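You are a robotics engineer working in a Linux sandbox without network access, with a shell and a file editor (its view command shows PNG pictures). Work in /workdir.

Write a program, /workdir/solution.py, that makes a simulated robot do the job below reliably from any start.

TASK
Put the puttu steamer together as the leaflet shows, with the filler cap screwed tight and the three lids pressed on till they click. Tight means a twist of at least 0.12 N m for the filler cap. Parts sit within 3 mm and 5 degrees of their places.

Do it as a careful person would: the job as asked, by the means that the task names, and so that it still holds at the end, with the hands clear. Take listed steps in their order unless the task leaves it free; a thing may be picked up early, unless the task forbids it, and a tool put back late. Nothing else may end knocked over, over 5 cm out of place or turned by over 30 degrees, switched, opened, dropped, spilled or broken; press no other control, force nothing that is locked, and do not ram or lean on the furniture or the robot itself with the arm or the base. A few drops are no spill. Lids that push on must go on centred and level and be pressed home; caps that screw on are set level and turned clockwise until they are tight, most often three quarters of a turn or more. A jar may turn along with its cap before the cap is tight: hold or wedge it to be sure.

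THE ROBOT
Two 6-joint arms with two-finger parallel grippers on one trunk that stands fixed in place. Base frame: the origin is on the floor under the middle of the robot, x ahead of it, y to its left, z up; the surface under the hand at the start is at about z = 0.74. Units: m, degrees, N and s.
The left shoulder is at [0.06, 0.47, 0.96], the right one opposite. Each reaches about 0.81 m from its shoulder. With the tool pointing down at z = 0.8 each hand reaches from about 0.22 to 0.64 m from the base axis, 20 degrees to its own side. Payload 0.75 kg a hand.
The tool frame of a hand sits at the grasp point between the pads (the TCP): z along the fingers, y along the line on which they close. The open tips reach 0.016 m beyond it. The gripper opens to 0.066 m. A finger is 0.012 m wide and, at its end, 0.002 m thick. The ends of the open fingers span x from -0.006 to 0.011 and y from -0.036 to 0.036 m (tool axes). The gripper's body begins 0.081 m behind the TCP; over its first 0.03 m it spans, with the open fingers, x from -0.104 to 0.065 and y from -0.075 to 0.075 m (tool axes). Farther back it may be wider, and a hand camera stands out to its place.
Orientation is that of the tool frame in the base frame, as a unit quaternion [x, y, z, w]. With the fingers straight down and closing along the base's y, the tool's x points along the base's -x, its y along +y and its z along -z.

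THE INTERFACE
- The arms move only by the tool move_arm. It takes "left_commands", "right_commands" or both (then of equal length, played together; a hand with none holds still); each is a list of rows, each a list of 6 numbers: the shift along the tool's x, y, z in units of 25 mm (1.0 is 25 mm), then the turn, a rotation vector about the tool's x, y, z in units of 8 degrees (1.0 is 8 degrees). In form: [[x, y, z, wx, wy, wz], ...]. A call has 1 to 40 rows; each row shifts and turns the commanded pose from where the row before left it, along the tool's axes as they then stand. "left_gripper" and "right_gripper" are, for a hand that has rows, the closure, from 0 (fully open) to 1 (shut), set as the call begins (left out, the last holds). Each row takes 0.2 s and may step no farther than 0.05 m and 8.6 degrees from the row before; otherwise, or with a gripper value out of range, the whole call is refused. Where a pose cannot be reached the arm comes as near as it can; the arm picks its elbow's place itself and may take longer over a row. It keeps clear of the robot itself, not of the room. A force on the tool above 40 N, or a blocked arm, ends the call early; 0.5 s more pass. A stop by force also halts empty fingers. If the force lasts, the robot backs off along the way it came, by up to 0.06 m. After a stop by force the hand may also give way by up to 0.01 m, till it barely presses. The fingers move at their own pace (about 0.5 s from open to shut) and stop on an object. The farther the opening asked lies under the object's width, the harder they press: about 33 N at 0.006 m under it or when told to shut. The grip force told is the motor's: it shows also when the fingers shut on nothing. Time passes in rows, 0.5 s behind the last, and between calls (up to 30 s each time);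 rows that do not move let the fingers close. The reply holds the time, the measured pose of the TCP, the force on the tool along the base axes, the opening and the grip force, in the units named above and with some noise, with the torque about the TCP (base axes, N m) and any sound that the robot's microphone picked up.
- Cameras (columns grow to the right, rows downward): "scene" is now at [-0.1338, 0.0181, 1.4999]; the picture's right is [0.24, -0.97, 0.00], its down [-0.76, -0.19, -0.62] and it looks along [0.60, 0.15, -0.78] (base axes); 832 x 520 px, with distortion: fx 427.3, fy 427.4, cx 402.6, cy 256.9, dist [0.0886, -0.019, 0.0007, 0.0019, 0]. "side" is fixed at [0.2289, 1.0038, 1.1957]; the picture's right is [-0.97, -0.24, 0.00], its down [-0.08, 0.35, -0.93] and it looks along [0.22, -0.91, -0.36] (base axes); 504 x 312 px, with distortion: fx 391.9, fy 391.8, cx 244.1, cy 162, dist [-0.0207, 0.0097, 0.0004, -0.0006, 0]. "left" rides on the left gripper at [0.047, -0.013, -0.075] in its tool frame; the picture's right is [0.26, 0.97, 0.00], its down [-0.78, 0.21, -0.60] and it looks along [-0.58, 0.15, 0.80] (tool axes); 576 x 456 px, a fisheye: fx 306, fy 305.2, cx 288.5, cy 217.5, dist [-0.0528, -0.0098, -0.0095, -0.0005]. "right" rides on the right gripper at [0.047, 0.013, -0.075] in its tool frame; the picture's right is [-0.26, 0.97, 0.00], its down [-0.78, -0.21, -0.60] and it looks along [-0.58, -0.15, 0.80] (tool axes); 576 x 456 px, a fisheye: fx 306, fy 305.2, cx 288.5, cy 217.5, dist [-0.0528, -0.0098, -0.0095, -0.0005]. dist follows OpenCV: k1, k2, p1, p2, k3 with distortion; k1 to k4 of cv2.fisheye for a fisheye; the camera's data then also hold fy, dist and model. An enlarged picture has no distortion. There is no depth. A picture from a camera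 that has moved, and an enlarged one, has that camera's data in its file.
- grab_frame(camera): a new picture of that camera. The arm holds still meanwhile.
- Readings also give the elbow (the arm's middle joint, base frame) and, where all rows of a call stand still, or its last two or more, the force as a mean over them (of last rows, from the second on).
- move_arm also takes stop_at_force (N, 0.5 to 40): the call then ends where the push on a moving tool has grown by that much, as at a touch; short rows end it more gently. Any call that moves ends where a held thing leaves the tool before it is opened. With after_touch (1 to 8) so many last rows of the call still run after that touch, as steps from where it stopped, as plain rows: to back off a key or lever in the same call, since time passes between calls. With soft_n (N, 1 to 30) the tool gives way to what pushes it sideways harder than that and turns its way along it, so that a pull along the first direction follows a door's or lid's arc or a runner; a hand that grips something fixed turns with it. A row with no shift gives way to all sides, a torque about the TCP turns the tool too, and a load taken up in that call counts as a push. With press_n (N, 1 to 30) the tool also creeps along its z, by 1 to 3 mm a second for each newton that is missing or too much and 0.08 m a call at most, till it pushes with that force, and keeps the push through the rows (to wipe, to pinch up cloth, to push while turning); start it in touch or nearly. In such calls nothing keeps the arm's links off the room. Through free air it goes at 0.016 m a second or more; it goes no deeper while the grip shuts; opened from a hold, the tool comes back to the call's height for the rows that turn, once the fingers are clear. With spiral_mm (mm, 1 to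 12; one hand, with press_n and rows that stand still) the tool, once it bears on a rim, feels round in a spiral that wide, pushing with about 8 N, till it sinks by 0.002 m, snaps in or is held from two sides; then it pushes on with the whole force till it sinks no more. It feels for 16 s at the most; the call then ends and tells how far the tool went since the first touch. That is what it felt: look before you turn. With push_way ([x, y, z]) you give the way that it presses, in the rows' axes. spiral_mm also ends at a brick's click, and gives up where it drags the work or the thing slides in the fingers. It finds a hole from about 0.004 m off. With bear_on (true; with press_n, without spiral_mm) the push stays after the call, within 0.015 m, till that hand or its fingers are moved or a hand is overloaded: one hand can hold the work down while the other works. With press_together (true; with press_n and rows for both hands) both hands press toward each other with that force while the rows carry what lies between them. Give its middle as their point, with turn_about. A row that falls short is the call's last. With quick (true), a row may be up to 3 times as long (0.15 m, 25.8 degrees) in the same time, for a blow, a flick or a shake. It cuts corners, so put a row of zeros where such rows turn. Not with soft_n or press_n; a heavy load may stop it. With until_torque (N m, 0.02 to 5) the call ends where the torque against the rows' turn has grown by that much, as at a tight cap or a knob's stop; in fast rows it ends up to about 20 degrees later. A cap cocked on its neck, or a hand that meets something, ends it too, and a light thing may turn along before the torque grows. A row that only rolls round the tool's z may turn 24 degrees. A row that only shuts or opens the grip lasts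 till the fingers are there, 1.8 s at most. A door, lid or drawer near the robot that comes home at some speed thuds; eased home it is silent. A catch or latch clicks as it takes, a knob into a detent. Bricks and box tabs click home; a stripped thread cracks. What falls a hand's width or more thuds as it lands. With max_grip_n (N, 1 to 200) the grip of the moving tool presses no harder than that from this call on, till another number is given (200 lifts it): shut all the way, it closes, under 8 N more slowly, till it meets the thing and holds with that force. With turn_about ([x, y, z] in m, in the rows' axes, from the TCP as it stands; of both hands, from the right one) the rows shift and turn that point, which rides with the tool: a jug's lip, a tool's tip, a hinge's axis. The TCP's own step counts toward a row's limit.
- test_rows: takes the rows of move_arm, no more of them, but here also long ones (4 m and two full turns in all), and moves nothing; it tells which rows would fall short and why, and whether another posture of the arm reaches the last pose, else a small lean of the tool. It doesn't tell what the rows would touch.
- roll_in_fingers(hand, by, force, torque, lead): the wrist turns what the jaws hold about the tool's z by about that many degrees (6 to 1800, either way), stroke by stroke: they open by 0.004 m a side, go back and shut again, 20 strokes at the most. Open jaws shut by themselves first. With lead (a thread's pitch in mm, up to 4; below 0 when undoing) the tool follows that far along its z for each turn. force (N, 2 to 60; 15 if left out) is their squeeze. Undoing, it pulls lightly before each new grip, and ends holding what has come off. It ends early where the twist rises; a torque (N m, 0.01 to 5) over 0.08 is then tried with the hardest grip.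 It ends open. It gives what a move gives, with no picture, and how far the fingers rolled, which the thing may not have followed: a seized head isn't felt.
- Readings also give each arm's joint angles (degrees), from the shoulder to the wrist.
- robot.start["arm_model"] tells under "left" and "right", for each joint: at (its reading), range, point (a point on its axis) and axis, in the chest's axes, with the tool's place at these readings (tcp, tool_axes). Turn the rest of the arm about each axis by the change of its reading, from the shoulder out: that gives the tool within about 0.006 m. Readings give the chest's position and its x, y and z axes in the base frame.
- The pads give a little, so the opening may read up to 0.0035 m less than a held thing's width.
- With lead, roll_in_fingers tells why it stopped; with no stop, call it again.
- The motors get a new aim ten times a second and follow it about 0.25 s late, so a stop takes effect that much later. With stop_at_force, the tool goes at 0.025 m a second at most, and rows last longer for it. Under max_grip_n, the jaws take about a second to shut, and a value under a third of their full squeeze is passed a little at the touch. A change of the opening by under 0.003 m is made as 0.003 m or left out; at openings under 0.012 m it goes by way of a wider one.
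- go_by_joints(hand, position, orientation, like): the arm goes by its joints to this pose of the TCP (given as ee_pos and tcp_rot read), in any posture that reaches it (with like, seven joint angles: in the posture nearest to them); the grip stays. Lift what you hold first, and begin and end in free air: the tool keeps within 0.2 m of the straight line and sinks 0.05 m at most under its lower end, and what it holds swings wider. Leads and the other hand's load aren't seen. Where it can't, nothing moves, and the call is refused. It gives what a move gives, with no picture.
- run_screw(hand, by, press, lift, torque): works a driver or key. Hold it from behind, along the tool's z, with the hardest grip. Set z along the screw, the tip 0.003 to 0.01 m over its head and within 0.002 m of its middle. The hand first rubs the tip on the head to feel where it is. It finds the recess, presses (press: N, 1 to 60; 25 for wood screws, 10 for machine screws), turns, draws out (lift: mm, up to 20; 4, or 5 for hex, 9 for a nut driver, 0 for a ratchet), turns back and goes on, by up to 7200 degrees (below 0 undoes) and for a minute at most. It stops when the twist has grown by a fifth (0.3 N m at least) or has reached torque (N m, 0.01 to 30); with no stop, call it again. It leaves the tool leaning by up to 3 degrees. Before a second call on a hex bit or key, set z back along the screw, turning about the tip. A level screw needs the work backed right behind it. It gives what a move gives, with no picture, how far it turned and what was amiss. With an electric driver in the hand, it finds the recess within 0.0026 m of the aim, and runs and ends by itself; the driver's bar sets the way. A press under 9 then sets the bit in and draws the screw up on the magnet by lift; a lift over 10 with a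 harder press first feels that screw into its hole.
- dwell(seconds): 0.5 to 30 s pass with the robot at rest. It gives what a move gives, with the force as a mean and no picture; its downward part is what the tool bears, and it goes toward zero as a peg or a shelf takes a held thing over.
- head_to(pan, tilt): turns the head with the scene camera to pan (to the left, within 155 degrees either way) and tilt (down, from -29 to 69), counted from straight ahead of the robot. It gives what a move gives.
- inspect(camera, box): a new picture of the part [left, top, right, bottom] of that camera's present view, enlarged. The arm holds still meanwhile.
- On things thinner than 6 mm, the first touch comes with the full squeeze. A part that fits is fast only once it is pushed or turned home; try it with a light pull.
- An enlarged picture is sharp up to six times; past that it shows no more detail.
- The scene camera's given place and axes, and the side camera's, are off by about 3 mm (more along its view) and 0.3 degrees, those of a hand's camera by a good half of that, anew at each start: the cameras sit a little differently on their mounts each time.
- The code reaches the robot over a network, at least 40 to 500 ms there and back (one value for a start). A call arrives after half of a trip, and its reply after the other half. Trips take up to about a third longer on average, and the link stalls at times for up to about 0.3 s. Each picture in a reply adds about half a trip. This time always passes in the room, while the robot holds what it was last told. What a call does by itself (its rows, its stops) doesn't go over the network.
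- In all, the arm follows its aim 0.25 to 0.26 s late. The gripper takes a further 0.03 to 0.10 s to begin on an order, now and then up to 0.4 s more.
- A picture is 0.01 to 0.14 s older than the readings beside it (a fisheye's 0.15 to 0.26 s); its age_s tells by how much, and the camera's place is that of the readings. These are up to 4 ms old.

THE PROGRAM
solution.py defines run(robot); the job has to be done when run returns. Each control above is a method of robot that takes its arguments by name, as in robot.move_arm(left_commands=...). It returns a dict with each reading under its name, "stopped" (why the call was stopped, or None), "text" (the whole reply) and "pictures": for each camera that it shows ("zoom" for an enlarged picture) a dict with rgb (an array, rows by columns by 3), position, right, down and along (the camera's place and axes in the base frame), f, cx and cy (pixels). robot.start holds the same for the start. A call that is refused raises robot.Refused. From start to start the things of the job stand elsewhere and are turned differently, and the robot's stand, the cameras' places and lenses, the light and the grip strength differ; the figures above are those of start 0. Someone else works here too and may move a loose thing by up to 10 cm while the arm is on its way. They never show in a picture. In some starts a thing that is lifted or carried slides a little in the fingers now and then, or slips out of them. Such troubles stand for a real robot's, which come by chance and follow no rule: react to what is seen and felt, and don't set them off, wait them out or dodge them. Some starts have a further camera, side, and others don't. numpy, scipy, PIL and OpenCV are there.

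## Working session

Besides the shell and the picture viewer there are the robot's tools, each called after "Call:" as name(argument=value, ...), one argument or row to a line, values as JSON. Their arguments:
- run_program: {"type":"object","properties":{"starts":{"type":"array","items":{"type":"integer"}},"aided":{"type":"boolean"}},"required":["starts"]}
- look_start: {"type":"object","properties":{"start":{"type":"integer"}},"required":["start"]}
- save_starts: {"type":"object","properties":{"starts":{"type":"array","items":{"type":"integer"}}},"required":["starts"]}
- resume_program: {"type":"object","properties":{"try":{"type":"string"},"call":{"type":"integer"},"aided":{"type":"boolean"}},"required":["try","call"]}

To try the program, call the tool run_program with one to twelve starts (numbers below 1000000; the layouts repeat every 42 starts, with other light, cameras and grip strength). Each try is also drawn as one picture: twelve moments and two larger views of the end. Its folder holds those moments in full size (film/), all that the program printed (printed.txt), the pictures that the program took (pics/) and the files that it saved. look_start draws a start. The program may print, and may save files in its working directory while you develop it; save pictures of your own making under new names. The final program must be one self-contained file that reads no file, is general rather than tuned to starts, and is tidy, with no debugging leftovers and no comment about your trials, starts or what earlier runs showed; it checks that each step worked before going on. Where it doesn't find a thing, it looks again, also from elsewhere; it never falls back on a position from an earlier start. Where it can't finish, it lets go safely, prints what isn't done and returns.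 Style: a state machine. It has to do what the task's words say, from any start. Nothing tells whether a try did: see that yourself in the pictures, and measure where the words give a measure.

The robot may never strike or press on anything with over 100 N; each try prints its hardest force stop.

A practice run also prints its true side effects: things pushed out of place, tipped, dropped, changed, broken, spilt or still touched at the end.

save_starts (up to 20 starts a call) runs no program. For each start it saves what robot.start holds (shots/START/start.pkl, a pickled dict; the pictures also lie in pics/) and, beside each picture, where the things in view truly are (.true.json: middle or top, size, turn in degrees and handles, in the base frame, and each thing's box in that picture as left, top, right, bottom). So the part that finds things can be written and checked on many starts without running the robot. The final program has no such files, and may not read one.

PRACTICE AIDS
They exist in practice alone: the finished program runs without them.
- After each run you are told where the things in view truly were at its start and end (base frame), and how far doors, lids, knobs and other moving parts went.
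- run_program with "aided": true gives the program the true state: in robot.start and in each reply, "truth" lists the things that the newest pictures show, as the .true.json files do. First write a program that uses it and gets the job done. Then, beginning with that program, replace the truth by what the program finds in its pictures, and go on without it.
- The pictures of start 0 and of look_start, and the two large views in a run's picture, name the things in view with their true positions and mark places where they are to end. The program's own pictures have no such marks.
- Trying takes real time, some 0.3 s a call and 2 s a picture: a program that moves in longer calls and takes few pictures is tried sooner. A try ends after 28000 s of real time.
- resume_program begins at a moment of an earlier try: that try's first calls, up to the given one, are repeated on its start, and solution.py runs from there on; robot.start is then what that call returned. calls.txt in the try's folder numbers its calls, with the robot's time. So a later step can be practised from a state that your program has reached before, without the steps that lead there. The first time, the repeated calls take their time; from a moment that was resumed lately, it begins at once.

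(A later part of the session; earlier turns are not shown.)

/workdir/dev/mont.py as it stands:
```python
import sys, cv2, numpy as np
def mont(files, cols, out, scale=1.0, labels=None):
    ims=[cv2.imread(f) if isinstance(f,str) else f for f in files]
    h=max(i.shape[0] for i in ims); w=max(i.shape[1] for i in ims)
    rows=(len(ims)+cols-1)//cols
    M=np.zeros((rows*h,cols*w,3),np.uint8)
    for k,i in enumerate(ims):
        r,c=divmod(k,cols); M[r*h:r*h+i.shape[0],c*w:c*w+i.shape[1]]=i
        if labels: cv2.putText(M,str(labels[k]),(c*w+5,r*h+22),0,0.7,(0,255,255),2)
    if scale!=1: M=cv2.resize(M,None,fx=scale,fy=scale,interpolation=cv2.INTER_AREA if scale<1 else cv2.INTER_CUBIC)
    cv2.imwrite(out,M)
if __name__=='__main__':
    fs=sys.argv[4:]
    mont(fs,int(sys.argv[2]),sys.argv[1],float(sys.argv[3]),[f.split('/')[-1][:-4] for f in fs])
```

```bash
cd /workdir && grep -v "confirm\|followed" runs/025_start50/log.txt | awk '$1>=145' | cut -c1-200 | head -90
```

```text
 145  283.5 settle [1.85 0.73 2.23] [ 0.15 -0.1  -0.27] [ 0.29 -0.85 -0.65] [ 0.01 -0.27  0.35]
 146  285.2 settle [1.31 1.16 1.44] [ 0.17 -0.1  -0.09] [ 0.34 -0.85 -0.32] [ 0.19 -0.57  0.41]
 146  285.2 state hook [('ring', 1)] left cpu 28 wall 616
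 147  287.6 hook [3.04 1.6  1.75] [-1.04 -0.32 -1.24 -0.02  0.05 -0.03] [11.  -4.1  0.3]
 148  289.7 hook [-0.83  0.47  3.04] [-0.44  0.51  1.06 -0.01  0.09  0.04] [-5.1  3.8 -3. ]
 149  292.8 hook [-1.16 -0.79 -1.62] [-0.06 -0.33  1.79 -0.28 -0.17 -0.08] [ 2.9 -1.9 -1.1]
 150  295.9 settle [ 0.56  0.96 -1.36] [ 0.11  0.17 -0.05] [ 0.12  0.82 -0.32] [-0.01 -0.03  0.1 ]
 151  299.0 settle [ 1.09  0.76 -1.1 ] [ 0.13  0.21 -0.18] [ 0.12  0.82 -0.32] [-0.01  0.03 -0.42]
 152  302.3 settle [ 0.66  1.09 -3.04] [ 0.13  0.39 -0.13] [ 0.12  0.82 -0.32] [-0.01 -0.04  0.04]
 153  305.4 settle [ 1.63  0.64 -3.16] [ 0.15  0.55 -0.42] [ 0.12  0.82 -0.32] [0.01 0.03 0.09]
 153  305.4 state release [('ring', 1)] left cpu 28 wall 652
 155  308.8 state check [('ring', 1)] left cpu 28 wall 656
 157  308.8 pose ring (np.float64(0.5433937823834196), 348) 13.4
 157  308.8 pose ring (np.float64(0.7179341657207718), 388) 76.8
 157  308.8 pose ring (np.float64(0.6493506493506493), 391) 52.9
 157  308.8 pose ring (np.float64(0.5691699604743082), 387) 24.5
 157  308.8 pose ring (np.float64(0.49028571428571427), 382) -3.4
 157  308.8 pose ring (np.float64(0.5159574468085105), 366) 5.4
 157  308.8 pose ring (np.float64(0.5075493612078977), 368) 2.6
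 157  308.8 pose ring (np.float64(0.5281564908120924), 369) 9.5
 157  308.8 pose ring (np.float64(0.5148279952550415), 374) 5.0
 157  308.8 pose ring (np.float64(0.4258823529411763), 380) -25.2
 157  308.8 pose ring (np.float64(0.4579207920792078), 364) -13.6
 157  308.8 pose ring (np.float64(0.4875156054931334), 362) -4.0
 157  308.8 pose ring (np.float64(0.4598862918509159), 359) -12.7
 157  308.8 pose ring (np.float64(0.4748743718592964), 360) -8.0
 157  308.8 pose ring (np.float64(0.48516050878255607), 371) -4.9
 157  308.8 pose ring (np.float64(0.495418448381185), 365) -1.5
 157  308.8 pose ring (np.float64(0.5845030881527231), 397) 30.1
 157  308.8 pose ring (np.float64(0.7986725663716818), 404) 108.0
 157  308.8 pose ring (np.float64(0.8272222222222225), 402) 117.8
 157  308.8 look True 0 0.91/1027 ring 0.78/182 plate 0.94/250 | 0.92/1445 ring 0.87/214 plate 0.91/598 u 4.3 low:
 157  308.8 CHECK ring [ 0.68 -0.65  8.95] 18.9906
 157  308.8 TROUBLE the ring doesn't sit in its place
 157  308.8 state choose [('ring', 1)] left cpu 30 wall 662
 157  308.8 plans [(2.5, 'left', array([0.53, 0.17, 0.85]), 0)]
 157  308.8 state approach [('ring', 1)] left cpu 31 wall 662
 159  316.4 look True 0 0.89/917 ring 0.86/172 u 2.4 low:
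 159  316.4 state grasp [('ring', 1)] left cpu 32 wall 671
 161  321.6 settle [ 0.94  1.37 -1.01] [ 0.17  0.14 -0.08] [ 0.31  0.85 -0.32] [ 0.   -0.02 -0.57]
 162  323.3 settle [ 0.99  1.25 -4.2 ] [ 0.16  0.55 -0.24] [ 0.33  1.55 -0.62] [ 0.08  0.36 -0.33]
 163  325.0 settle [ 0.46  0.63 -2.37] [ 0.08  0.3  -0.13] [ 0.22  0.85 -0.32] [ 0.01  0.03 -0.07]
 164  328.0 settle [ 0.16  0.71 -2.45] [ 0.07  0.26 -0.03] [ 0.12  0.85 -0.28] [-0.01 -0.04 -0.22]
 165  329.7 settle [ 0.68  0.45 -3.96] [ 0.07  0.55 -0.28] [ 0.21  1.55 -0.66] [-0.    0.71 -0.5 ]
 166  331.0 grasp ring 0.0 [-0.16  0.18 -1.81  0.3   0.65 -0.12]
 166  331.0 TROUBLE the fingers closed to 0 mm on the ring
 166  331.0 state recover [('ring', 1)] left cpu 32 wall 686
 168  334.7 state review [('ring', 1)] left cpu 32 wall 694
 175  338.7 state choose [('ring', 1)] left cpu 33 wall 708
 175  338.7 plans [(2.6, 'left', array([0.53, 0.17, 0.85]), 10)]
 175  338.7 state approach [('ring', 1)] left cpu 33 wall 709
 177  345.5 look False 0 0.45/773 ring 0.37/194 u 3.5 low:plate 0.20/270,ring 0.39/79,ring 0.37/194
 177  345.5 look True 1 0.83/806 ring 0.58/187 u 2.8 low:ring 0.58/187
 177  345.5 look True 3 0.85/802 ring 0.61/176 u 1.8 low:
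 177  345.5 state grasp [('ring', 1)] left cpu 35 wall 717
 179  352.0 settle [ 0.85 -1.41 -1.77] [-0.09  0.44 -0.47] [-0.23  1.42 -0.85] [-0.08 -0.01 -0.41]
 180  353.7 settle [-0.11 -0.23 -4.01] [-0.03  0.49 -0.16] [-0.06  1.71 -0.32] [-0.02  0.4   0.02]
 181  355.0 grasp ring 0.0 [-0.55  0.05  0.35  0.1   0.22  0.25]
 181  355.0 TROUBLE the fingers closed to 0 mm on the ring
 181  355.0 state recover [('ring', 1)] left cpu 35 wall 732
 183  358.8 state review [('ring', 1)] left cpu 35 wall 736
 190  362.8 state choose [('ring', 1)] left cpu 36 wall 749
 190  362.8 plans [(2.7, 'left', array([0.52, 0.17, 0.84]), 0)]
 190  362.8 state approach [('ring', 1)] left cpu 37 wall 750
 192  370.0 look True 0 0.85/603 ring 0.56/157 u 1.9 low:ring 0.56/157
 192  370.0 look False 1 0.84/613 ring 0.55/153 u 1.6 low:ring 0.55/153
 192  370.0 look True 3 0.88/603 ring 0.66/127 u 1.9 low:
 192  370.0 state grasp [('ring', 1)] left cpu 38 wall 759
 194  376.3 settle [-0.38 -0.38 -4.44] [-0.05  0.52 -0.15] [-0.11  1.53 -0.32] [-0.01  0.61 -0.48]
 195  377.6 grasp ring 0.0 [ 0.35  0.26 -0.56  0.2   0.17 -0.02]
 195  377.6 TROUBLE the fingers closed to 0 mm on the ring
 195  377.6 state recover [('ring', 1)] left cpu 38 wall 767
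 197  381.3 state review [('ring', 1)] left cpu 39 wall 771
 204  385.5 state choose [('ring', 1)] left cpu 40 wall 783
 204  385.5 plans [(4.2, 'left', array([0.52, 0.17, 0.84]), 10)]
 204  385.5 state approach [('ring', 1)] left cpu 41 wall 785
 206  393.7 look True 0 0.84/796 ring 0.57/180 u 1.6 low:ring 0.57/180
 206  393.7 look True 1 0.85/793 ring 0.57/177 u 1.3 low:ring 0.57/177
 206  393.7 look True 3 0.86/790 ring 0.60/174 u 1.3 low:
 206  393.7 state grasp [('ring', 1)] left cpu 43 wall 796
 208  400.3 settle [ 0.69  0.26 -3.26] [ 0.06  0.47 -0.24] [ 0.12  1.44 -0.62] [ 0.    0.29 -0.31]
 209  403.3 settle [ 0.23  0.33 -1.98] [ 0.04  0.25 -0.08] [ 0.09  0.82 -0.32] [ 0.01  0.03 -0.28]
 210  406.4 settle [-0.63  0.78 -3.24] [0.04 0.25 0.14] [0.09 0.82 0.32] [ 0.   -0.01  0.02]
 211  408.1 settle [ 0.02  0.04 -3.1 ] [ 0.    0.38 -0.11] [ 0.01  1.35 -0.32] [ 0.01  0.52 -0.45]
 212  409.4 grasp ring 0.0 [-0.06 -0.18  0.54  0.27  0.48  0.14]
 212  409.4 TROUBLE the fingers closed to 0 mm on the ring
 212  409.4 state recover [('ring', 1)] left cpu 43 wall 816
 214  413.1 state review [('ring', 1)] left cpu 43 wall 820
 221  416.9 state choose [('ring', 1)] left cpu 44 wall 835
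 221  416.9 state finish [('ring', 1)] left cpu 44 wall 835
```

```bash
cd /workdir && ls runs/025_start50/ov | awk -F_ '$1>=157' | tr '\n' ' '; python3 dev/mont.py tmp/m.png 3 0.9 runs/025_start50/ov/0157_0a.jpg runs/025_start50/ov/0157_1a.jpg runs/025_start50/ov/0159_0a.jpg runs/025_start50/ov/0177_0d.jpg runs/025_start50/ov/0192_0d.jpg runs/025_start50/ov/0206_0d.jpg
```

```text
0157_0a.jpg 0157_1a.jpg 0159_0a.jpg 0177_0a.jpg 0177_0b.jpg 0177_0d.jpg 0192_0a.jpg 0192_0b.jpg 0192_0d.jpg 0206_0a.jpg 0206_0b.jpg 0206_0d.jpg 
```

View /workdir/tmp/m.png

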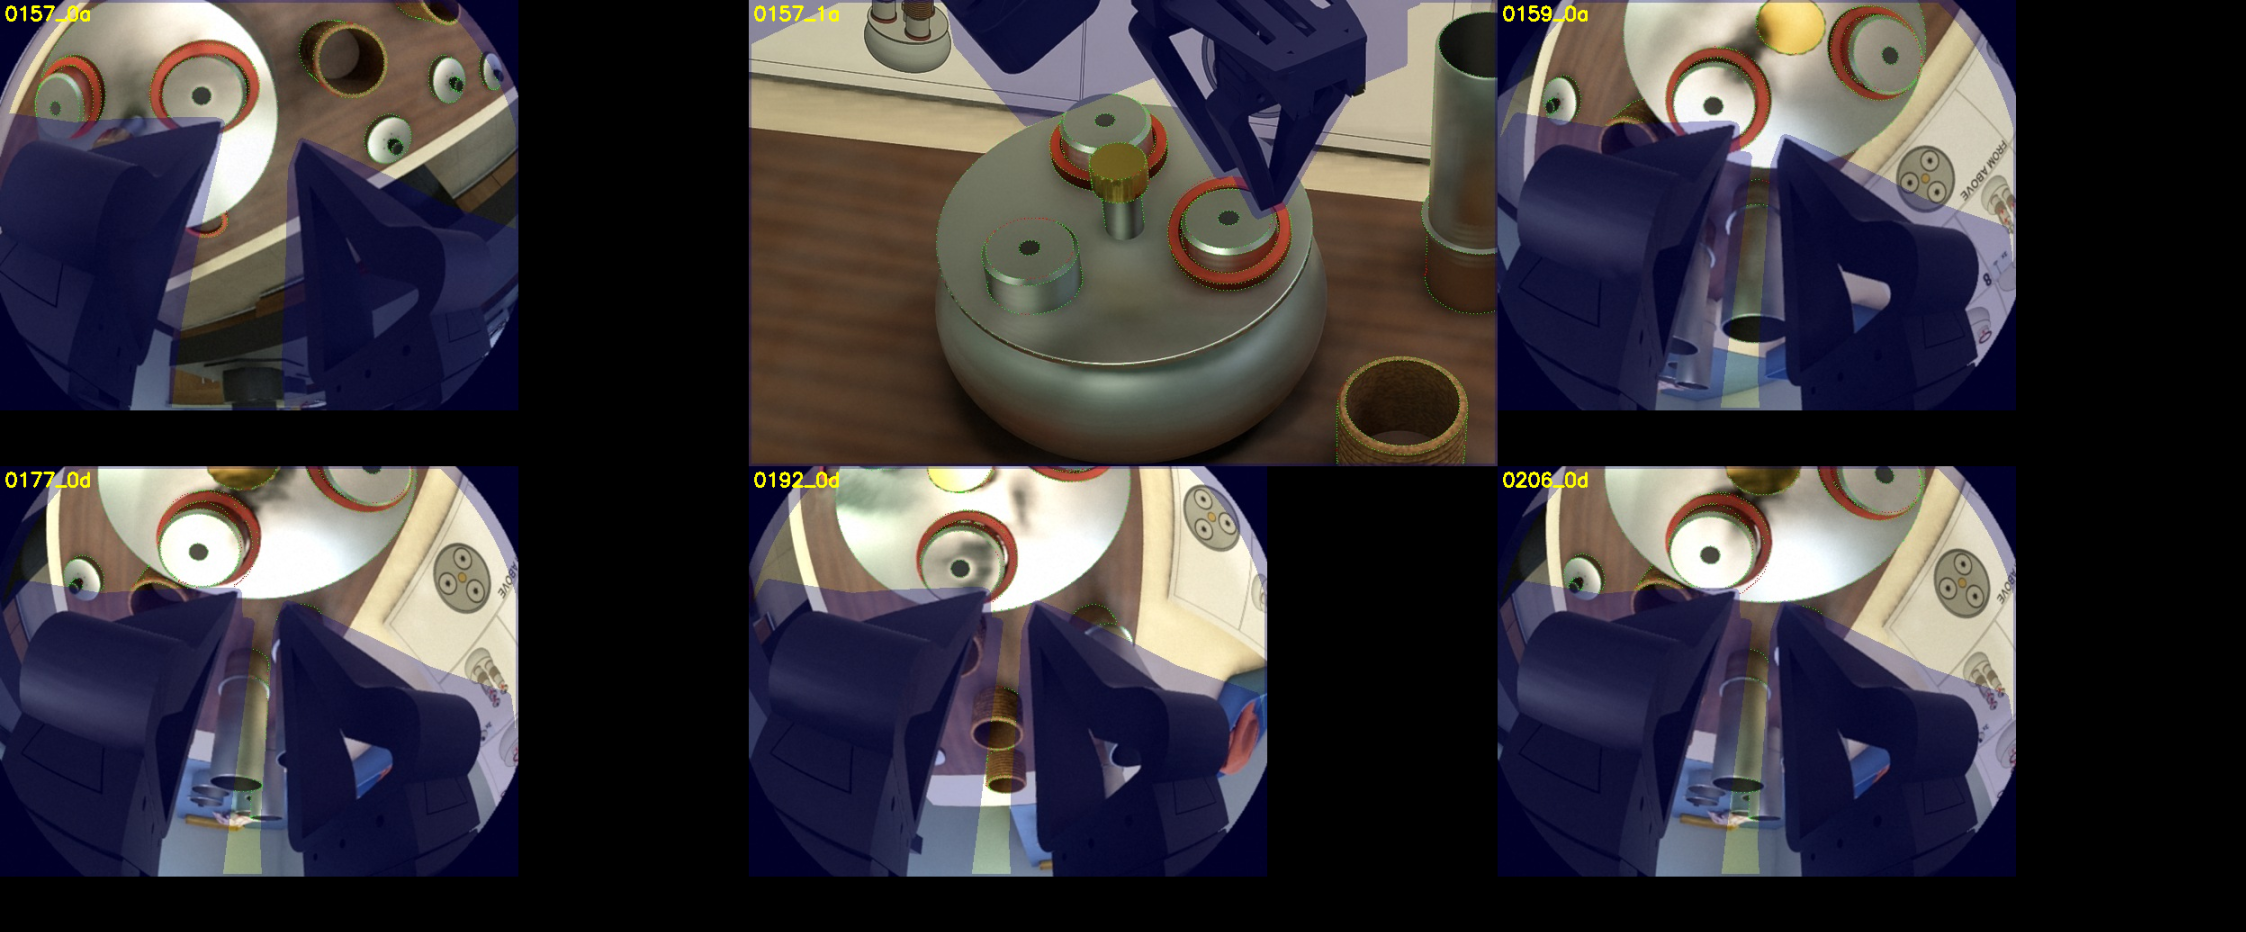

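```bash
cd /workdir && python3 dev/rings.py 024_start43 024_start44 024_start47 023 2>&1 | cut -c1-170; grep -v "confirm\|followed\|pose ring" runs/025_start43/log.txt | awk '$1>=146 && $1<=200' | cut -c1-170
```

```text
43 144 tilt  0.6 high dir -126 foot near/side/z   1.4   0.7  -3.2 tilt near/side  3.1  0.3 tip r 22.4 z -0.5 floor  1.5 F [ 6.2 -4.1  1.5]
43 160 tilt  0.6 high dir  176 foot near/side/z   0.9  -0.0  -2.3 tilt near/side  2.7 -0.2 tip r 22.0 z  0.5 floor  1.8 F [-0.4 -0.2  0.5]
43 177 tilt 25.7 high dir  -14 foot near/side/z   1.4  -0.7  -5.5 tilt near/side  2.9 -0.0 tip r 22.6 z -2.3 floor  2.2 F [ 2.4 -0.8 -1.5]
43 209 tilt 18.5 high dir  -88 foot near/side/z   1.7   0.5  -4.7 tilt near/side  2.9 -0.2 tip r 21.6 z  2.9 floor  6.7 F [-1.6  1.5 -1.3]
44 129 tilt  0.6 high dir  -94 foot near/side/z   1.0   0.8  -2.8 tilt near/side  3.1 -0.0 tip r 22.0 z  2.4 floor  4.0 F [ 4.9 -1.9  0.8]
44 146 tilt  0.4 high dir -141 foot near/side/z   1.3  -0.8  -2.6 tilt near/side  2.8  0.0 tip r 22.2 z  1.3 floor  2.9 F [ 0.2 -1.  -0.4]
44 164 tilt  0.1 high dir  -60 foot near/side/z   0.3   0.7  -5.6 tilt near/side  3.0 -0.2 tip r 21.4 z -1.1 floor  3.4 F [ 1.6 -1.2 -0.7]
47 132 tilt  0.9 high dir  -67 foot near/side/z   1.0   1.0  -4.5 tilt near/side  3.1  0.1 tip r 22.0 z  0.2 floor  3.5 F [ 7.8 -6.7  6.8]
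47 152 tilt 20.8 high dir -164 foot near/side/z   2.0   0.2   0.6 tilt near/side  3.0  0.2 tip r 23.1 z  4.3 floor  2.6 F [-9.2  7.2 -1.6]
47 169 tilt 22.2 high dir  -20 foot near/side/z   1.3   0.2  -6.0 tilt near/side  3.3  0.0 tip r 22.1 z -0.2 floor  4.6 F [ 5.1 -5.9 -0.3]
47 195 tilt 23.2 high dir    1 foot near/side/z   1.3  -0.0  -3.4 tilt near/side  3.3 -0.2 tip r 22.4 z -0.2 floor  2.2 F [-0.4  0.3 -1. ]
47 212 tilt  0.6 high dir  -59 foot near/side/z   1.5  -0.1  -5.9 tilt near/side  3.3  0.0 tip r 21.9 z  0.6 floor  5.0 F [ 2.4 -2.  -0.4]
47 231 tilt  0.6 high dir -149 foot near/side/z   1.0  -0.3  -4.2 tilt near/side  2.6 -0.0 tip r 22.1 z -0.6 floor  2.7 F [ 2.1 -0.9 -0.8]
23 128 tilt  0.8 high dir -101 foot near/side/z   0.8  -0.1  -3.1 tilt near/side  2.9  0.1 tip r 21.7 z  0.3 floor  2.3 F [-2.7  2.3 -1.5]
23 145 tilt  0.4 high dir  153 foot near/side/z   0.5  -0.4  -2.2 tilt near/side  2.9  0.0 tip r 21.5 z  1.5 floor  2.7 F [-3.5  3.6 -0.5]
23 161 tilt  0.2 high dir  -52 foot near/side/z   0.7  -0.4  -4.1 tilt near/side  2.8  0.2 tip r 21.7 z -0.1 floor  3.0 F [ 2.6 -2.6 -0.3]
 147  266.0 look True 0 0.83/735 ring 0.77/160 plate 0.89/348 | 0.94/1440 ring 0.96/210 plate 0.91/598 u 3.4 low:
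 147  266.0 seen [-0.05  1.6  37.96] [ 0.37  3.64 38.52] 0.9671 [ 1.96  0.63 -0.52  0.42  0.36  0.  ]
 148  270.1 state hook [('ring', 1)] left cpu 26 wall 613
 149  272.4 hook [-4.04  1.03  3.86] [ 0.37  0.38  0.87 -0.01  0.01 -0.01] [ 0.7 -2.5 -0.4]
 150  274.4 hook [-0.3   0.93  4.06] [-0.86  0.9   2.01  0.04  0.19  0.35] [-4.8  4.8 -2.2]
 151  277.6 hook [ 0.21  0.49 -1.76] [-0.8   0.49  1.56 -0.    0.21  0.04] [ 0.  -0.8 -0.5]
 152  280.6 settle [ 0.21 -0.51 -1.22] [-0.03  0.23 -0.18] [-0.06  0.82 -0.32] [ 0.02  0.02 -0.03]
 153  283.6 settle [ 0.83 -1.08 -1.26] [-0.03  0.35 -0.39] [-0.07  0.82 -0.32] [-0.02  0.02 -0.09]
 154  286.7 settle [ 1.33 -1.   -1.56] [ 0.01  0.43 -0.49] [ 0.01  0.82 -0.32] [-0.    0.01 -0.29]
 155  289.7 settle [ 1.68 -1.34 -3.03] [ 0.    0.69 -0.68] [ 0.    0.82 -0.32] [-0.01  0.02 -0.09]
 155  289.7 state release [('ring', 1)] left cpu 26 wall 643
 157  293.0 state check [('ring', 1)] left cpu 26 wall 647
 159  293.0 look True 0 0.85/918 ring 0.75/188 plate 0.86/339 | 0.93/1493 ring 0.94/233 plate 0.92/604 u 2.2 low:
 159  293.0 CHECK ring [ 0.13 -0.07 10.85] 22.1994
 159  293.0 TROUBLE the ring doesn't sit in its place
 159  293.0 state choose [('ring', 1)] left cpu 29 wall 652
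 159  293.0 plans [(1.5, 'left', array([0.47, 0.14, 0.85]), 0)]
 159  293.0 state approach [('ring', 1)] left cpu 29 wall 652
 161  298.2 look True 0 0.91/588 ring 0.90/165 u 1.3 low:
 161  298.2 state grasp [('ring', 1)] left cpu 30 wall 659
 163  303.1 settle [ 0.94 -0.72 -1.28] [ 0.    0.34 -0.38] [ 0.01  0.83 -0.76] [ 0.01  0.01 -0.67]
 164  304.8 settle [-0.56  0.36 -4.68] [-0.01  0.48  0.  ] [-0.02  1.46  0.  ] [0.   0.04 0.38]
 165  307.8 settle [ 0.15 -0.1  -2.29] [ 0.    0.31 -0.14] [ 0.    0.83 -0.32] [-0.   -0.    0.03]
 166  310.8 settle [ 0.1  -0.07 -2.15] [ 0.    0.29 -0.12] [ 0.    0.83 -0.32] [-0.    0.02 -0.07]
 167  313.8 settle [ 0.06 -0.02 -2.37] [ 0.    0.3  -0.11] [ 0.01  0.83 -0.32] [-0.01  0.02 -0.07]
 168  316.9 settle [-0.42  0.32 -2.58] [-0.    0.24  0.04] [-0.    0.83  0.32] [-0.01  0.02  0.11]
 169  319.9 settle [-0.03  0.02 -1.82] [-0.    0.22 -0.06] [-0.    0.83 -0.32] [ 0.01  0.01 -0.02]
 170  322.9 settle [ 0.2  -0.16 -1.8 ] [ 0.    0.27 -0.15] [ 0.    0.83 -0.32] [ 0.01 -0.01  0.  ]
 171  324.2 grasp ring 0.005 [-0.15 -0.18  2.13 -0.01  0.    0.39]
 172  326.7 state carry [('ring', 1)] left cpu 30 wall 691
 172  326.7 way 1.4822 [-39.03  57.63  40.42  -0.46  81.51  78.29] 0.0204
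 173  329.4 state align [('ring', 1)] left cpu 30 wall 696
 175  329.4 look True 0 0.81/549 ring 0.78/164 plate 0.72/163 | 0.85/1439 ring 0.98/208 plate 0.70/611 u 6.2 low:
 175  329.4 look True 1 0.88/540 ring 0.77/164 plate 0.94/153 | 0.93/1437 ring 0.98/207 plate 0.90/610 u 3.1 low:
 175  329.4 seen [ 0.22 -0.13 37.84] [ 1.92 -0.64 36.05] 5.2418 [ 0.85  1.13  1.88 -5.26 -0.48  0.  ]
 176  334.2 state hook [('ring', 1)] left cpu 32 wall 707
 177  336.6 hook [-2.46  2.33  4.06] [ 1.17 -0.19  1.09 -0.15  0.02  0.15] [ 4.5 -4.9  0.9]
 178  338.6 hook [0.2  0.13 2.55] [-0.27  0.38  0.55  0.1  -0.07  0.13] [-1.4  1.2 -1.9]
 179  341.9 hook [ 0.52 -0.57 -0.12] [-0.34  0.05  3.38 -0.12 -0.22 -0.03] [ 1.6 -1.5  0.7]
 180  344.9 settle [-0.37  0.3  -2.88] [ 0.    0.32 -0.02] [ 0.    0.84 -0.15] [-0.01 -0.01  0.17]
 181  347.9 settle [ 0.57 -0.06 -2.15] [ 0.03  0.35 -0.24] [ 0.07  0.84 -0.32] [ 0.01  0.02 -0.05]
 182  351.0 settle [ 0.51  0.3  -2.24] [ 0.06  0.33 -0.17] [ 0.12  0.84 -0.32] [ 0.01 -0.02 -0.01]
 183  354.0 settle [ 0.07  0.76 -2.41] [ 0.07  0.26 -0.01] [ 0.12  0.84 -0.05] [-0.01  0.03  0.12]
 183  354.0 state release [('ring', 1)] left cpu 32 wall 737
 185  357.2 state check [('ring', 1)] left cpu 32 wall 740
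 187  357.2 look True 0 0.87/978 ring 0.77/182 plate 0.85/194 | 0.93/1492 ring 0.93/231 plate 0.90/627 u 6.4 low:
 187  357.2 CHECK ring [0.77 0.5  8.99] 14.671
 187  357.2 TROUBLE the ring doesn't sit in its place
 187  357.2 state choose [('ring', 1)] left cpu 34 wall 745
 187  357.2 plans [(1.9, 'left', array([0.47, 0.14, 0.85]), 0)]
 187  357.2 state approach [('ring', 1)] left cpu 35 wall 746
 189  363.4 look True 0 0.88/842 ring 0.85/166 u 2.3 low:
 189  363.4 state grasp [('ring', 1)] left cpu 35 wall 753
 191  368.4 settle [-0.85  0.5  -1.25] [-0.02  0.02  0.2 ] [-0.04  0.22  0.58] [-0.08  0.01  0.26]
 192  369.5 grasp ring 0.0 [ 0.24 -0.69 -0.16 -0.02 -0.19 -0.32]
 192  369.5 TROUBLE the fingers closed to 0 mm on the ring
 192  369.5 state recover [('ring', 1)] left cpu 35 wall 762
 194  373.6 state review [('ring', 1)] left cpu 35 wall 766
```

```bash
cd /workdir && grep -h " enter " runs/02[345]*/log.txt | grep -v state | awk '{print $4, $5,$6,$7,$8}' | tr -d '[]' | awk '{printf "%s:%.1f ", $1, $4-$1}'; echo; grep -v "confirm\|followed\|pose ring" runs/025_start49/log.txt | awk '$1>=60' | cut -c1-180 | head -110
```

```text
13.4:-9.2 13.4:-9.1 13.4:-8.0 136.6:-6.8 136.6:-7.9 136.6:-7.2 7.0:-5.8 8.0:-3.8 7.0:-6.4 8.0:-3.3 13.4:-7.7 13.4:-9.5 13.4:-7.4 7.0:-5.2 8.0:-2.6 13.4:-5.9 13.4:-8.2 7.0:-4.7 8.0:-3.3 7.0:-4.3 8.0:-3.1 13.4:-5.6 13.4:-5.3 13.4:-3.6 136.6:-3.9 136.6:-8.3 136.6:-3.9 136.6:-4.7 136.6:-5.8 136.6:-4.7 7.0:-6.3 8.0:-2.8 7.0:-7.0 7.0:-5.1 8.0:-3.2 
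  61  125.0 look True 0 0.91/952 cap 0.97/68 plate 0.91/517 | 0.93/903 cap 0.95/18 plate 0.92/645 u 2.8 low:
  61  125.0 seen [ 2.82  1.27 12.13] [ 2.79  1.58 12.15] 0.487 [ 0.94 -0.25  0.38 -0.51  0.03 -0.14]
  63  130.6 settle [-2.74 -0.55 -1.12] [-0.2  -0.13  0.38] [-0.34 -0.71  0.76] [-0.13 -0.02  0.14]
  64  133.8 settle [-0.82  0.15 -0.39] [-0.03 -0.05  0.15] [-0.07 -0.51  0.32] [ 0.   -0.08  0.07]
  65  137.1 settle [-0.95  0.15 -0.8 ] [-0.04 -0.01  0.16] [-0.08 -0.13  0.32] [ 0.   -0.    0.02]
  66  140.3 settle [-0.89  0.07 -0.72] [-0.04 -0.01  0.14] [-0.09 -0.12  0.32] [-0.05 -0.08  0.28]
  66  140.3 state enter [('cap', 0)] left cpu 18 wall 249
  67  142.7 enter 8.0 [-0.04  0.34  5.23] [-1.4  0.6  0. ]
  67  142.7 state start_thread [('cap', 0)] left cpu 18 wall 254
  68  144.1 state regrip [('cap', 0)] left cpu 18 wall 260
  74  151.2 look True 0 0.90/1123 cap 0.90/126 plate 0.92/659 u 2.1 low:
  74  151.2 regrip [ 0.1  -0.18  5.71]
  76  155.6 grasp cap 0.0239 [-0.77  0.37 -0.96  0.11  0.19  0.01]
  76  155.6 state screw [('cap', 0)] left cpu 19 wall 281
  78  165.5 stroke None 139.9153 [-0.12  1.07  2.87] [-0.02 -0.1   0.04] [ 0.2 -0.5  3.7]
  78  165.5 state regrip [('cap', 0)] left cpu 19 wall 317
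  83  172.8 look True 0 0.91/1123 cap 0.89/129 plate 0.92/684 u 2.2 low:
  83  172.8 regrip [ 0.05 -0.09  4.12]
  85  177.6 settle [-1.3   0.37 -0.1 ] [-0.04 -0.16  0.31] [-0.09 -0.78  0.69] [-0.04 -0.05  0.33]
  86  179.0 grasp cap 0.025 [-0.21 -0.5  -1.01 -0.01  0.02 -0.02]
  86  179.0 state screw [('cap', 0)] left cpu 20 wall 340
  88  187.6 stroke None 139.7505 [-1.15  0.29  2.27] [0.   0.13 0.02] [ 3.5 -1.2  4.4]
  88  187.6 state regrip [('cap', 0)] left cpu 20 wall 365
  93  194.9 look True 0 0.92/1120 cap 0.93/129 plate 0.92/684 u 1.3 low:
  93  194.9 regrip [ 0.05 -0.15  2.7 ]
  95  199.6 settle [-0.03  1.09  0.66] [ 0.1  -0.17  0.18] [ 0.24 -0.78  0.32] [ 0.13 -0.09  0.37]
  96  201.4 settle [ 0.96 -0.87  1.72] [-0.02 -0.05 -0.25] [-0.05 -0.49 -0.63] [-0.01  0.01 -0.71]
  97  203.2 settle [-1.46  0.36 -1.76] [-0.05  0.03  0.28] [-0.11  0.32  0.66] [-0.06 -0.03  0.22]
  98  204.6 grasp cap 0.0241 [ 0.34 -0.54  1.05 -0.07  0.04 -0.65]
  98  204.6 state screw [('cap', 0)] left cpu 20 wall 389
 100  213.3 stroke None 139.276 [-0.41  0.25  1.03] [0.01 0.01 0.04] [ 0.6 -1.1  3.6]
 100  213.3 state regrip [('cap', 0)] left cpu 20 wall 423
 105  220.5 look True 0 0.92/1112 cap 0.92/126 plate 0.93/679 u 1.1 low:
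 105  220.5 regrip [ 0.16 -0.11  1.33]
 107  224.8 grasp cap 0.025 [-0.1  -0.47 -0.52 -0.05  0.1  -0.18]
 107  224.8 state screw [('cap', 0)] left cpu 20 wall 445
 109  231.4 STOPPED stopped in row 19 (left hand): the torque grew by the amount asked; the commanded pose is now the measured one
 109  231.4 stroke stopped in row 19 (left hand): the torque grew by the amount asked; the commanded pose is now the measured one 9.6927 [-0.33 -0.17  0.07] [ 0.11  0.09 -0.16] [ 3
 111  234.4 tighten 11.8813 [-0.17  0.14 -0.75] [-0.04 -0.14  0.05] [ 1.5 -2.5  8.6]
 112  235.6 tighten 15.3983 [-0.46  0.65 -0.86] [-0.03 -0.22  0.14] [-3.9  1.6  7.2]
 113  236.8 tighten 19.0953 [-0.35  0.75 -1.03] [-0.03  0.05  0.19] [ 0.4 -1.5  8.7]
 114  238.1 tighten 22.9623 [-0.29  0.87 -1.12] [-0.12  0.02  0.2 ] [-0.6 -0.9  9.5]
 115  239.3 tighten 27.0963 [-0.37  0.66 -1.61] [0.17 0.18 0.17] [ 4.3 -3.7 13.9]
 116  240.8 tighten 30.5728 [-0.51  1.1  -1.6 ] [0.   0.01 0.26] [ 0.3 -1.6  8.8]
 117  242.0 tighten 35.1296 [-0.43  0.96 -1.64] [0.18 0.15 0.2 ] [ 3.9 -4.2 11.8]
 118  243.2 tighten 38.2995 [-0.39  1.24 -1.85] [-0.07 -0.08  0.34] [-0.8 -0.4  9.7]
 118  243.2 state regrip [('cap', 0)] left cpu 21 wall 512
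 123  249.6 look True 0 0.92/1136 cap 0.90/129 plate 0.92/710 u 1.6 low:
 123  249.6 regrip [ 0.1  -0.15  0.36]
 125  254.3 settle [-0.5   1.44 -1.59] [0.1  0.04 0.24] [0.24 0.38 0.62] [ 0.05 -0.06 -0.33]
 126  256.1 settle [-1.2   1.25 -3.82] [0.05 0.26 0.28] [0.1  0.78 0.76] [-0.01 -0.01  0.24]
 127  259.3 settle [-0.51  0.98 -2.75] [0.06 0.22 0.14] [0.12 0.78 0.32] [-0.01 -0.03 -0.01]
 128  262.5 settle [-0.41  0.97 -3.12] [0.07 0.28 0.11] [0.12 0.78 0.32] [ 0.01 -0.01 -0.05]
 129  264.4 settle [-1.29  1.47 -3.47] [0.06 0.19 0.34] [0.12 0.78 0.72] [-0.   -0.02  0.41]
 130  265.7 grasp cap 0.025 [-0.   -0.53  1.97 -0.18 -0.2   3.03]
 130  265.7 state screw [('cap', 0)] left cpu 21 wall 545
 132  269.9 STOPPED stopped in row 6 (left hand): the torque grew by the amount asked; the commanded pose is now the measured one
 132  269.9 stroke stopped in row 6 (left hand): the torque grew by the amount asked; the commanded pose is now the measured one -123.2975 [-0.44 -0.97  0.25] [ 0.11  0.15 -0.16] [
 134  272.7 tighten -121.9596 [-0.81  0.26 -0.3 ] [-0.11 -0.18  0.24] [-1.8 -0.3  9.7]
 135  273.9 tighten -117.2995 [-0.67  0.54 -0.73] [-0.04 -0.19  0.17] [-3.8  0.9 10.1]
 136  275.2 tighten -113.3586 [-0.54  0.97 -1.04] [0.   0.02 0.12] [ 0.5 -0.7  9. ]
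 137  276.4 tighten -108.9872 [-0.39  1.45 -1.67] [-0.05 -0.22  0.08] [-3.7  1.1  8.4]
 138  277.6 tighten -104.1135 [-0.03  1.41 -2.08] [ 0.12  0.13 -0.02] [ 3.4 -2.1 10.2]
 139  278.8 tighten -101.724 [-0.1   1.59 -2.22] [0.02 0.06 0.13] [ 1.1 -2.   9.4]
 140  280.0 tighten -98.0506 [ 0.08  1.7  -2.58] [0.1  0.01 0.21] [ 1.9 -2.4  8.2]
 141  281.2 tighten -94.8944 [-0.34  2.16 -2.96] [-0.15 -0.2   0.35] [-2.2  1.2  8.5]
 141  281.2 state regrip [('cap', 0)] left cpu 21 wall 598
 146  286.4 look False 0 0.50/1115 cap 0.93/125 plate 0.17/682 u 2.1 low:plate 0.17/682
 146  286.4 look False 1 0.50/1127 cap 0.95/125 plate 0.16/694 u 1.2 low:plate 0.16/694
 146  286.4 look False 3 0.49/1174 cap 0.93/125 plate 0.16/703 u 1.3 low:pot 0.38/37,plate 0.16/703
 146  286.4 TROUBLE the cap is not on the neck
 146  286.4 state recover [('cap', 0)] left cpu 23 wall 611
 148  292.6 state review [('cap', 0)] left cpu 23 wall 616
 156  297.4 state choose [('cap', 0)] left cpu 24 wall 632
 156  297.4 plans [(0.0, 'left', array([0.49, 0.18, 0.86]), 0)]
 156  297.4 state approach [('cap', 0)] left cpu 24 wall 632
 158  305.1 look True 0 0.57/628 cap 0.87/93 u 2.8 low:plate 0.28/364
 158  305.1 look True 1 0.58/641 cap 0.88/92 u 2.2 low:plate 0.31/378
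 158  305.1 look True 3 0.60/639 cap 0.89/93 u 1.9 low:plate 0.31/363
 158  305.1 state grasp [('cap', 0)] left cpu 25 wall 639
 160  311.1 grasp cap 0.0245 [-0.39  0.56 -0.65  0.11  0.14 -0.24]
 161  313.8 state carry [('cap', 0)] left cpu 25 wall 653
 161  313.8 way 0.0554 [-32.38  47.57  58.42  -5.22  73.47 -76.83] 0.0
 162  319.6 state align [('cap', 0)] left cpu 25 wall 662
 164  319.6 look False 0 0.44/620 cap 0.91/60 plate 0.11/326 | 0.41/948 cap 0.97/25 plate 0.16/676 u 2.3 low:pot 0.16/44,plate 0.14/1002
 164  319.6 look False 1 0.46/599 cap 0.91/62 plate 0.13/319 | 0.42/917 cap 0.97/25 plate 0.17/673 u 2.3 low:plate 0.16/992
 164  319.6 look False 3 0.83/907 cap 0.20/111 plate 0.93/615 | 0.87/1054 cap 0.15/77 plate 0.91/719 u 7.5 low:cap 0.18/188
 166  319.6 pose cap (np.float64(0.9166666666666666), 86) 27.5
 166  319.6 look False 0 0.44/617 cap 0.91/61 plate 0.10/324 | 0.41/943 cap 1.00/25 plate 0.16/676 u 2.0 low:pot 0.22/37,plate 0.14/1000
 166  319.6 look False 1 0.45/612 cap 0.91/61 plate 0.13/317 | 0.42/944 cap 0.97/25 plate 0.17/677 u 2.6 low:pot 0.28/39,plate 0.15/994
 166  319.6 look False 3 0.44/694 cap 0.91/60 plate 0.15/415 | 0.52/901 cap 0.97/25 plate 0.29/635 u 3.6 low:plate 0.23/1050
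 166  319.6 TROUBLE the cap is not seen in the hand over its place
 166  319.6 state recover [('cap', 0)] left cpu 32 wall 681
 168  331.6 state review [('cap', 0)] left cpu 32 wall 691
 176  336.6 look False 0 0.38/1139 pot 0.00/0 u 1.2 low:plate 0.16/880
 176  336.6 look False 1 0.43/1173 pot 1.00/34 u 1.8 low:plate 0.20/880
 176  336.6 look False 3 0.40/1168 pot 0.22/27 u 1.8 low:pot 0.22/27,plate 0.21/882
 176  336.6 lost pot [0.49 0.18 0.75] 1.0 190
 177  336.6 state set_down [('plate', 0)] left cpu 38 wall 727
 177  336.6 state carry [('plate', 0)] left cpu 38 wall 727
 177  336.6 way 0.0579 [ -7.13  56.48  65.33  -4.75  57.16 -87.66] 0.0
 178  351.4 state align [('plate', 0)] left cpu 38 wall 742
 180  351.4 look True 0 0.90/105 cap 0.88/58 | 0.76/286 cap 0.65/18 u 1.8 low:sieve 0.13/48
 180  351.4 seen [ 4.02  5.03 33.67] [ 3.98  4.77 33.73] 1.051 [ 0.12 -0.31  0.19 -0.27  0.91 -0.  ]
 182  357.5 settle [-5.17 -3.17 -9.06] [-0.42  0.84  0.29] [-0.56  1.77  0.67] [-0.1   0.11 -0.03]
 183  359.3 settle [-5.12 -3.03 -8.24] [-0.4   0.73  0.35] [-0.58  1.88  0.82] [-0.07  0.02 -0.01]
 184  361.1 settle [-4.98 -3.18 -8.17] [-0.42  0.73  0.32] [-0.63  2.12  0.89] [-0.07  0.31 -0.19]
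 185  362.9 settle [-5.06 -3.19 -6.29] [-0.42  0.44  0.48] [-0.67  1.37  1.14] [-0.08 -0.04  0.09]
 186  364.8 settle [-5.14 -3.08 -6.24] [-0.41  0.43  0.5 ] [-0.69  1.58  1.26] [-0.16  0.02  0.41]
 186  364.8 state lower [('plate', 0)] left cpu 39 wall 785
```

```bash
cd /workdir && grep -v "confirm\|followed\|settle" runs/025_start48/log.txt | awk '($1>=143 && $1<=162) || $1>=325' | cut -c1-190 | grep -v "state \(carry\|align\|enter\|lower\|release\|grasp\)" | head -100
```

```text
 143  269.5 pose ring (np.float64(0.9496898690558243), 327) 130.5
 143  269.5 look True 0 0.93/1058 ring 0.93/152 plate 0.90/376 | 0.94/1419 ring 0.94/174 plate 0.90/595 u 3.4 low:
 143  269.5 CHECK ring [ 0.71  0.09 -0.55] 0.5027
 143  269.5 state choose [('ring', 2)] left cpu 27 wall 603
 143  269.5 plans [(1.7, 'left', array([0.37, 0.28, 0.75]), 0)]
 143  269.5 state approach [('ring', 2)] left cpu 28 wall 604
 145  275.5 look False 0 0.01/184 ring 0.01/184 u 0.6 low:ring 0.01/184
 145  275.5 look False 1 0.08/192 ring 0.08/192 u 1.8 low:ring 0.08/192
 145  275.5 look False 3 0.14/220 ring 0.14/220 u 2.2 low:ring 0.14/220
 145  275.5 TROUBLE the ring is not where it was
 145  275.5 state recover [('ring', 2)] left cpu 29 wall 613
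 147  279.6 state review [('ring', 2)] left cpu 29 wall 617
 155  282.9 look False 0 0.34/355 ring 0.01/224 u 1.1 low:ring 0.01/224
 155  282.9 look False 1 0.37/355 ring 0.05/224 u 1.9 low:ring 0.05/224
 155  282.9 look False 3 0.42/358 ring 0.13/227 u 3.5 low:ring 0.13/227
 155  282.9 lost ring [0.37 0.28 0.75] 0.1024 326
 155  282.9 state choose [('ring', 2)] left cpu 32 wall 632
 155  282.9 plans [(2.2, 'left', array([0.39, 0.22, 0.75]), 0)]
 155  282.9 state approach [('ring', 2)] left cpu 34 wall 634
 157  291.9 look True 0 0.93/178 ring 0.93/178 u 1.0 low:
 159  296.1 grasp ring 0.0051 [ 0.42 -0.59  0.58 -0.05  0.06  0.21]
 160  298.5 way 1.5763 [ -26.62   38.76   74.64   -0.97   64.68 -148.09] 0.0204
 325  675.8 state check [('sleeve', 2)] left cpu 77 wall 1381
 327  675.8 pose sleeve (np.float64(0.9479475243334742), 232) 105.85
 327  675.8 look True 0 0.89/753 sleeve 0.00/0 tube 1.00/41 | 0.96/1579 sleeve 0.95/234 tube 0.98/227 u 3.2 low:
 327  675.8 CHECK sleeve [-0.39 -0.49  1.19] 0.511
 327  675.8 state choose [('sieve', 0)] left cpu 79 wall 1385
 327  675.8 plans [(4.1, 'left', array([0.4 , 0.62, 0.75]), -38)]
 327  675.8 state approach [('sieve', 0)] left cpu 80 wall 1386
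 329  682.4 look True 0 0.92/265 sieve 0.99/88 u 1.3 low:
 331  687.9 grasp sieve 0.0095 [-0.72 -0.63  1.09 -0.17 -0.16  0.23]
 332  690.3 way 2.6863 [-32.12  36.54  66.14  31.44  50.96 122.04] 0.024
 335  698.5 look True 0 0.95/74 sieve 0.00/0 tube 0.00/0 | 0.97/804 sieve 0.97/72 tube 1.00/93 u 1.9 low:
 335  698.5 seen [  2.35   0.34 154.04] [  2.69  -0.12 154.44] 1.2784 [ 0.58  0.33 -0.11  0.01  0.98  0.  ]
 337  703.9 enter 136.6 [  0.65   0.92 132.74] [-4.8  3.5 -3.5]
 338  706.3 lower 112.7374 [  1.06   0.09 111.87] [ 1.  -0.4 -0.8]
 339  709.0 lower 71.8726 [ 0.56  0.32 70.83] [-2.6  2.5 -4. ]
 340  712.4 lower 24.0 [ 1.22 -0.31 24.09] [ 2.8 -2.3 -0.2]
 342  717.0 state check [('sieve', 0)] left cpu 81 wall 1453
 344  717.0 pose sieve (np.float64(0.9318181818181818), 24) 9.5
 344  717.0 pose sieve (np.float64(0.6538461538461539), 28) 4.0
 344  717.0 pose sieve (np.float64(0.5955056179775281), 48) 4.25
 344  717.0 pose sieve (np.float64(0.5769230769230769), 48) 3.4
 344  717.0 pose sieve (np.float64(0.4303534303534303), 53) -3.35
 344  717.0 pose sieve (np.float64(0.5414141414141415), 55) 2.05
 344  717.0 pose sieve (np.float64(0.373358348968105), 61) -6.75
 344  717.0 pose sieve (np.float64(0.49641577060931896), 64) -0.2
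 344  717.0 pose sieve (np.float64(0.5233160621761657), 67) 1.35
 344  717.0 pose sieve (np.float64(0.5252854812398042), 71) 1.55
 344  717.0 pose sieve (np.float64(0.4176829268292682), 76) -5.4
 344  717.0 pose sieve (np.float64(0.3925373134328358), 78) -7.2
 344  717.0 pose sieve (np.float64(0.2990196078431373), 67) -12.3
 344  717.0 pose sieve (np.float64(0.35537190082644626), 67) -8.75
 344  717.0 pose sieve (np.float64(0.39363817097415504), 58) -5.35
 344  717.0 pose sieve (np.float64(0.49704142011834296), 59) -0.15
 344  717.0 pose sieve (np.float64(0.25650557620817827), 61) -13.1
 344  717.0 pose sieve (np.float64(0.3846153846153845), 66) -6.9
 344  717.0 pose sieve (np.float64(0.508843537414966), 75) 0.65
 344  717.0 pose sieve (np.float64(0.30610021786492375), 87) -17.8
 344  717.0 pose sieve (np.float64(0.35367762128325514), 126) -18.7
 344  717.0 pose sieve (np.float64(0.2730627306273063), 132) -30.75
 344  717.0 pose sieve (np.float64(0.47768762677484794), 177) -4.4
 344  717.0 pose sieve (np.float64(0.509557945041816), 135) 1.6
 344  717.0 look True 0 0.89/299 sieve 1.00/9 tube 0.93/14 | 0.96/1290 sieve 0.82/15 tube 0.99/135 u 1.1 low:
 344  717.0 CHECK sieve [ 0.41  0.21 -0.16] 0.3378
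 344  717.0 state choose [('sieve', 1)] left cpu 85 wall 1458
 344  717.0 plans [(3.3, 'left', array([0.49, 0.61, 0.75]), -30)]
 344  717.0 state approach [('sieve', 1)] left cpu 85 wall 1459
 346  724.7 look True 0 0.94/179 sieve 0.97/63 u 0.9 low:
 348  729.8 grasp sieve 0.0099 [-0.35 -0.51  0.54 -0.11  0.02  0.13]
 349  732.1 way 2.3744 [-39.29  32.28  69.88  22.24  54.61 130.19] 0.024
 352  741.0 look True 0 0.89/323 sieve 0.00/0 tube 0.00/0 | 0.96/1252 sieve 0.98/86 tube 0.96/158 u 1.8 low:
 352  741.0 seen [ -1.34  -3.07 152.33] [ -1.7   -3.53 152.99] 1.0141 [ 0.53  0.24 -0.16 -0.08  0.74 -0.05]
 355  748.0 enter 136.6 [  0.76  -0.89 128.27] [ 3.7 -3.3  0.8]
 356  750.4 lower 108.2734 [ -0.59  -1.82 107.06] [ 2.8 -1.8  0.3]
 357  753.2 lower 67.0636 [-0.45 -1.99 64.44] [ 6.5 -6.4  1.8]
 358  756.2 lower 24.0 [ 1.1  -1.03 21.81] [-2.9  3.7 -3.4]
 360  760.7 state check [('sieve', 1)] left cpu 88 wall 1543
 362  760.7 pose sieve (np.float64(0.8970588235294118), 37) 13.5
 362  760.7 pose sieve (np.float64(0.6419753086419753), 43) 5.75
 362  760.7 pose sieve (np.float64(0.6173285198555958), 59) 6.5
 362  760.7 pose sieve (np.float64(0.41798941798941797), 61) -4.65
 362  760.7 pose sieve (np.float64(0.34067796610169493), 63) -9.4
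 362  760.7 pose sieve (np.float64(0.4823717948717948), 67) -1.1
 362  760.7 pose sieve (np.float64(0.4485981308411215), 71) -3.3
 362  760.7 pose sieve (np.float64(0.5415384615384616), 72) 2.7
 362  760.7 pose sieve (np.float64(0.5642135642135641), 77) 4.45
 362  760.7 pose sieve (np.float64(0.543140028288543), 79) 3.05
 362  760.7 pose sieve (np.float64(0.4708333333333333), 82) -2.1
 362  760.7 pose sieve (np.float64(0.382699868938401), 87) -8.95
 362  760.7 pose sieve (np.float64(0.4388586956521739), 80) -4.5
 362  760.7 pose sieve (np.float64(0.37212121212121213), 89) -10.55
 362  760.7 pose sieve (np.float64(0.36443883984867587), 87) -10.75
 362  760.7 pose sieve (np.float64(0.4211309523809523), 75) -5.3
 362  760.7 pose sieve (np.float64(0.45258103241296543), 91) -3.95
 362  760.7 pose sieve (np.float64(0.3931095406360425), 123) -12.1
 362  760.7 pose sieve (np.float64(0.3794295592048402), 114) -13.95
 362  760.7 pose sieve (np.float64(0.3613824192336589), 132) -18.45
 362  760.7 pose sieve (np.float64(0.3911516853932585), 140) -15.5
 362  760.7 pose sieve (np.float64(0.3652849740932643), 148) -20.8
```

```bash
cd /workdir && grep -h "tighten\|stroke" runs/02[45]*/log.txt | sed 's/stopped in row \([0-9]*\).*measured one/STOP\1/' | grep -v "stroke None" | awk '{ if ($3=="stroke") printf "\n%s %s | ", $4,$5; n=split($0,a,/[][]/); split(a[4],t," "); split(a[6],f," "); split(a[2],o," "); printf "%s/%s/%s ", t[3], f[3], o[3]}'
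```

```text
STOP27 77.5046 | -0.15/3./0.22 0.2/12.8/-0.07 0.16/12.1/-0.13 0.11/10.8/-0.61 0.05/10.2/-0.75 0.09/11./-0.86 0.2/10.3/-1.09 0.19/10.1/-1.18 0.23/10.1/-1.27 
STOP2 -163.6792 | -0.05/0.7/0.16 0.19/13.6/-0.21 0.14/11.3/-0.79 0.1/10.6/-1.23 -0.02/10.2/-1.58 0.18/8.5/-1.75 0.25/7.4/-1.76 0.3/8.1/-1.85 
STOP25 65.4889 | -0.13/1./-0.11 0.25/9.9/-0.52 0.2/11.4/-0.58 0.35/9.7/-0.68 0.35/12.5/-1.03 
STOP20 12.4248 | -0.06/-0.5/0.3 0.25/13.6/0.02 0.29/10.6/-0.04 
STOP26 81.4788 | -0.15/4./0.28 0.13/13.1/-0.22 0.09/10.5/-0.53 0./9.1/-1.01 0.16/9.5/-1.23 0.2/8.3/-1.41 0.21/7.7/-1.42 0.23/10.6/-1.6 0.31/9./-1.53 
STOP3 -165.9912 | -0.05/2.2/0.2 0.22/14.8/0. 0.33/12./-0.41 0.32/10.6/-0.8 
STOP27 85.9652 | -0.18/1.5/0.05 0.21/11./-0.48 0.12/11.1/-0.83 0.01/10.3/-1.06 0.05/10.4/-1.55 0.17/12.1/-1.92 0.23/12./-2.2 0.25/11.3/-2.22 0.27/10.7/-2.27 
STOP19 9.6927 | -0.16/3.9/0.07 0.05/8.6/-0.75 0.14/7.2/-0.86 0.19/8.7/-1.03 0.2/9.5/-1.12 0.17/13.9/-1.61 0.26/8.8/-1.6 0.2/11.8/-1.64 0.34/9.7/-1.85 
STOP6 -123.2975 | -0.16/1.7/0.25 0.24/9.7/-0.3 0.17/10.1/-0.73 0.12/9./-1.04 0.08/8.4/-1.67 -0.02/10.2/-2.08 0.13/9.4/-2.22 0.21/8.2/-2.58 0.35/8.5/-2.96 
STOP25 73.3576 | -0.14/2.1/0.13 0.16/11.3/-0.14 0.18/12.5/-0.45 0.21/11.3/-0.54 0.24/10.8/-0.57 0.23/9.1/-0.74 0.25/11.9/-0.99 0.28/11.3/-1.09 
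```

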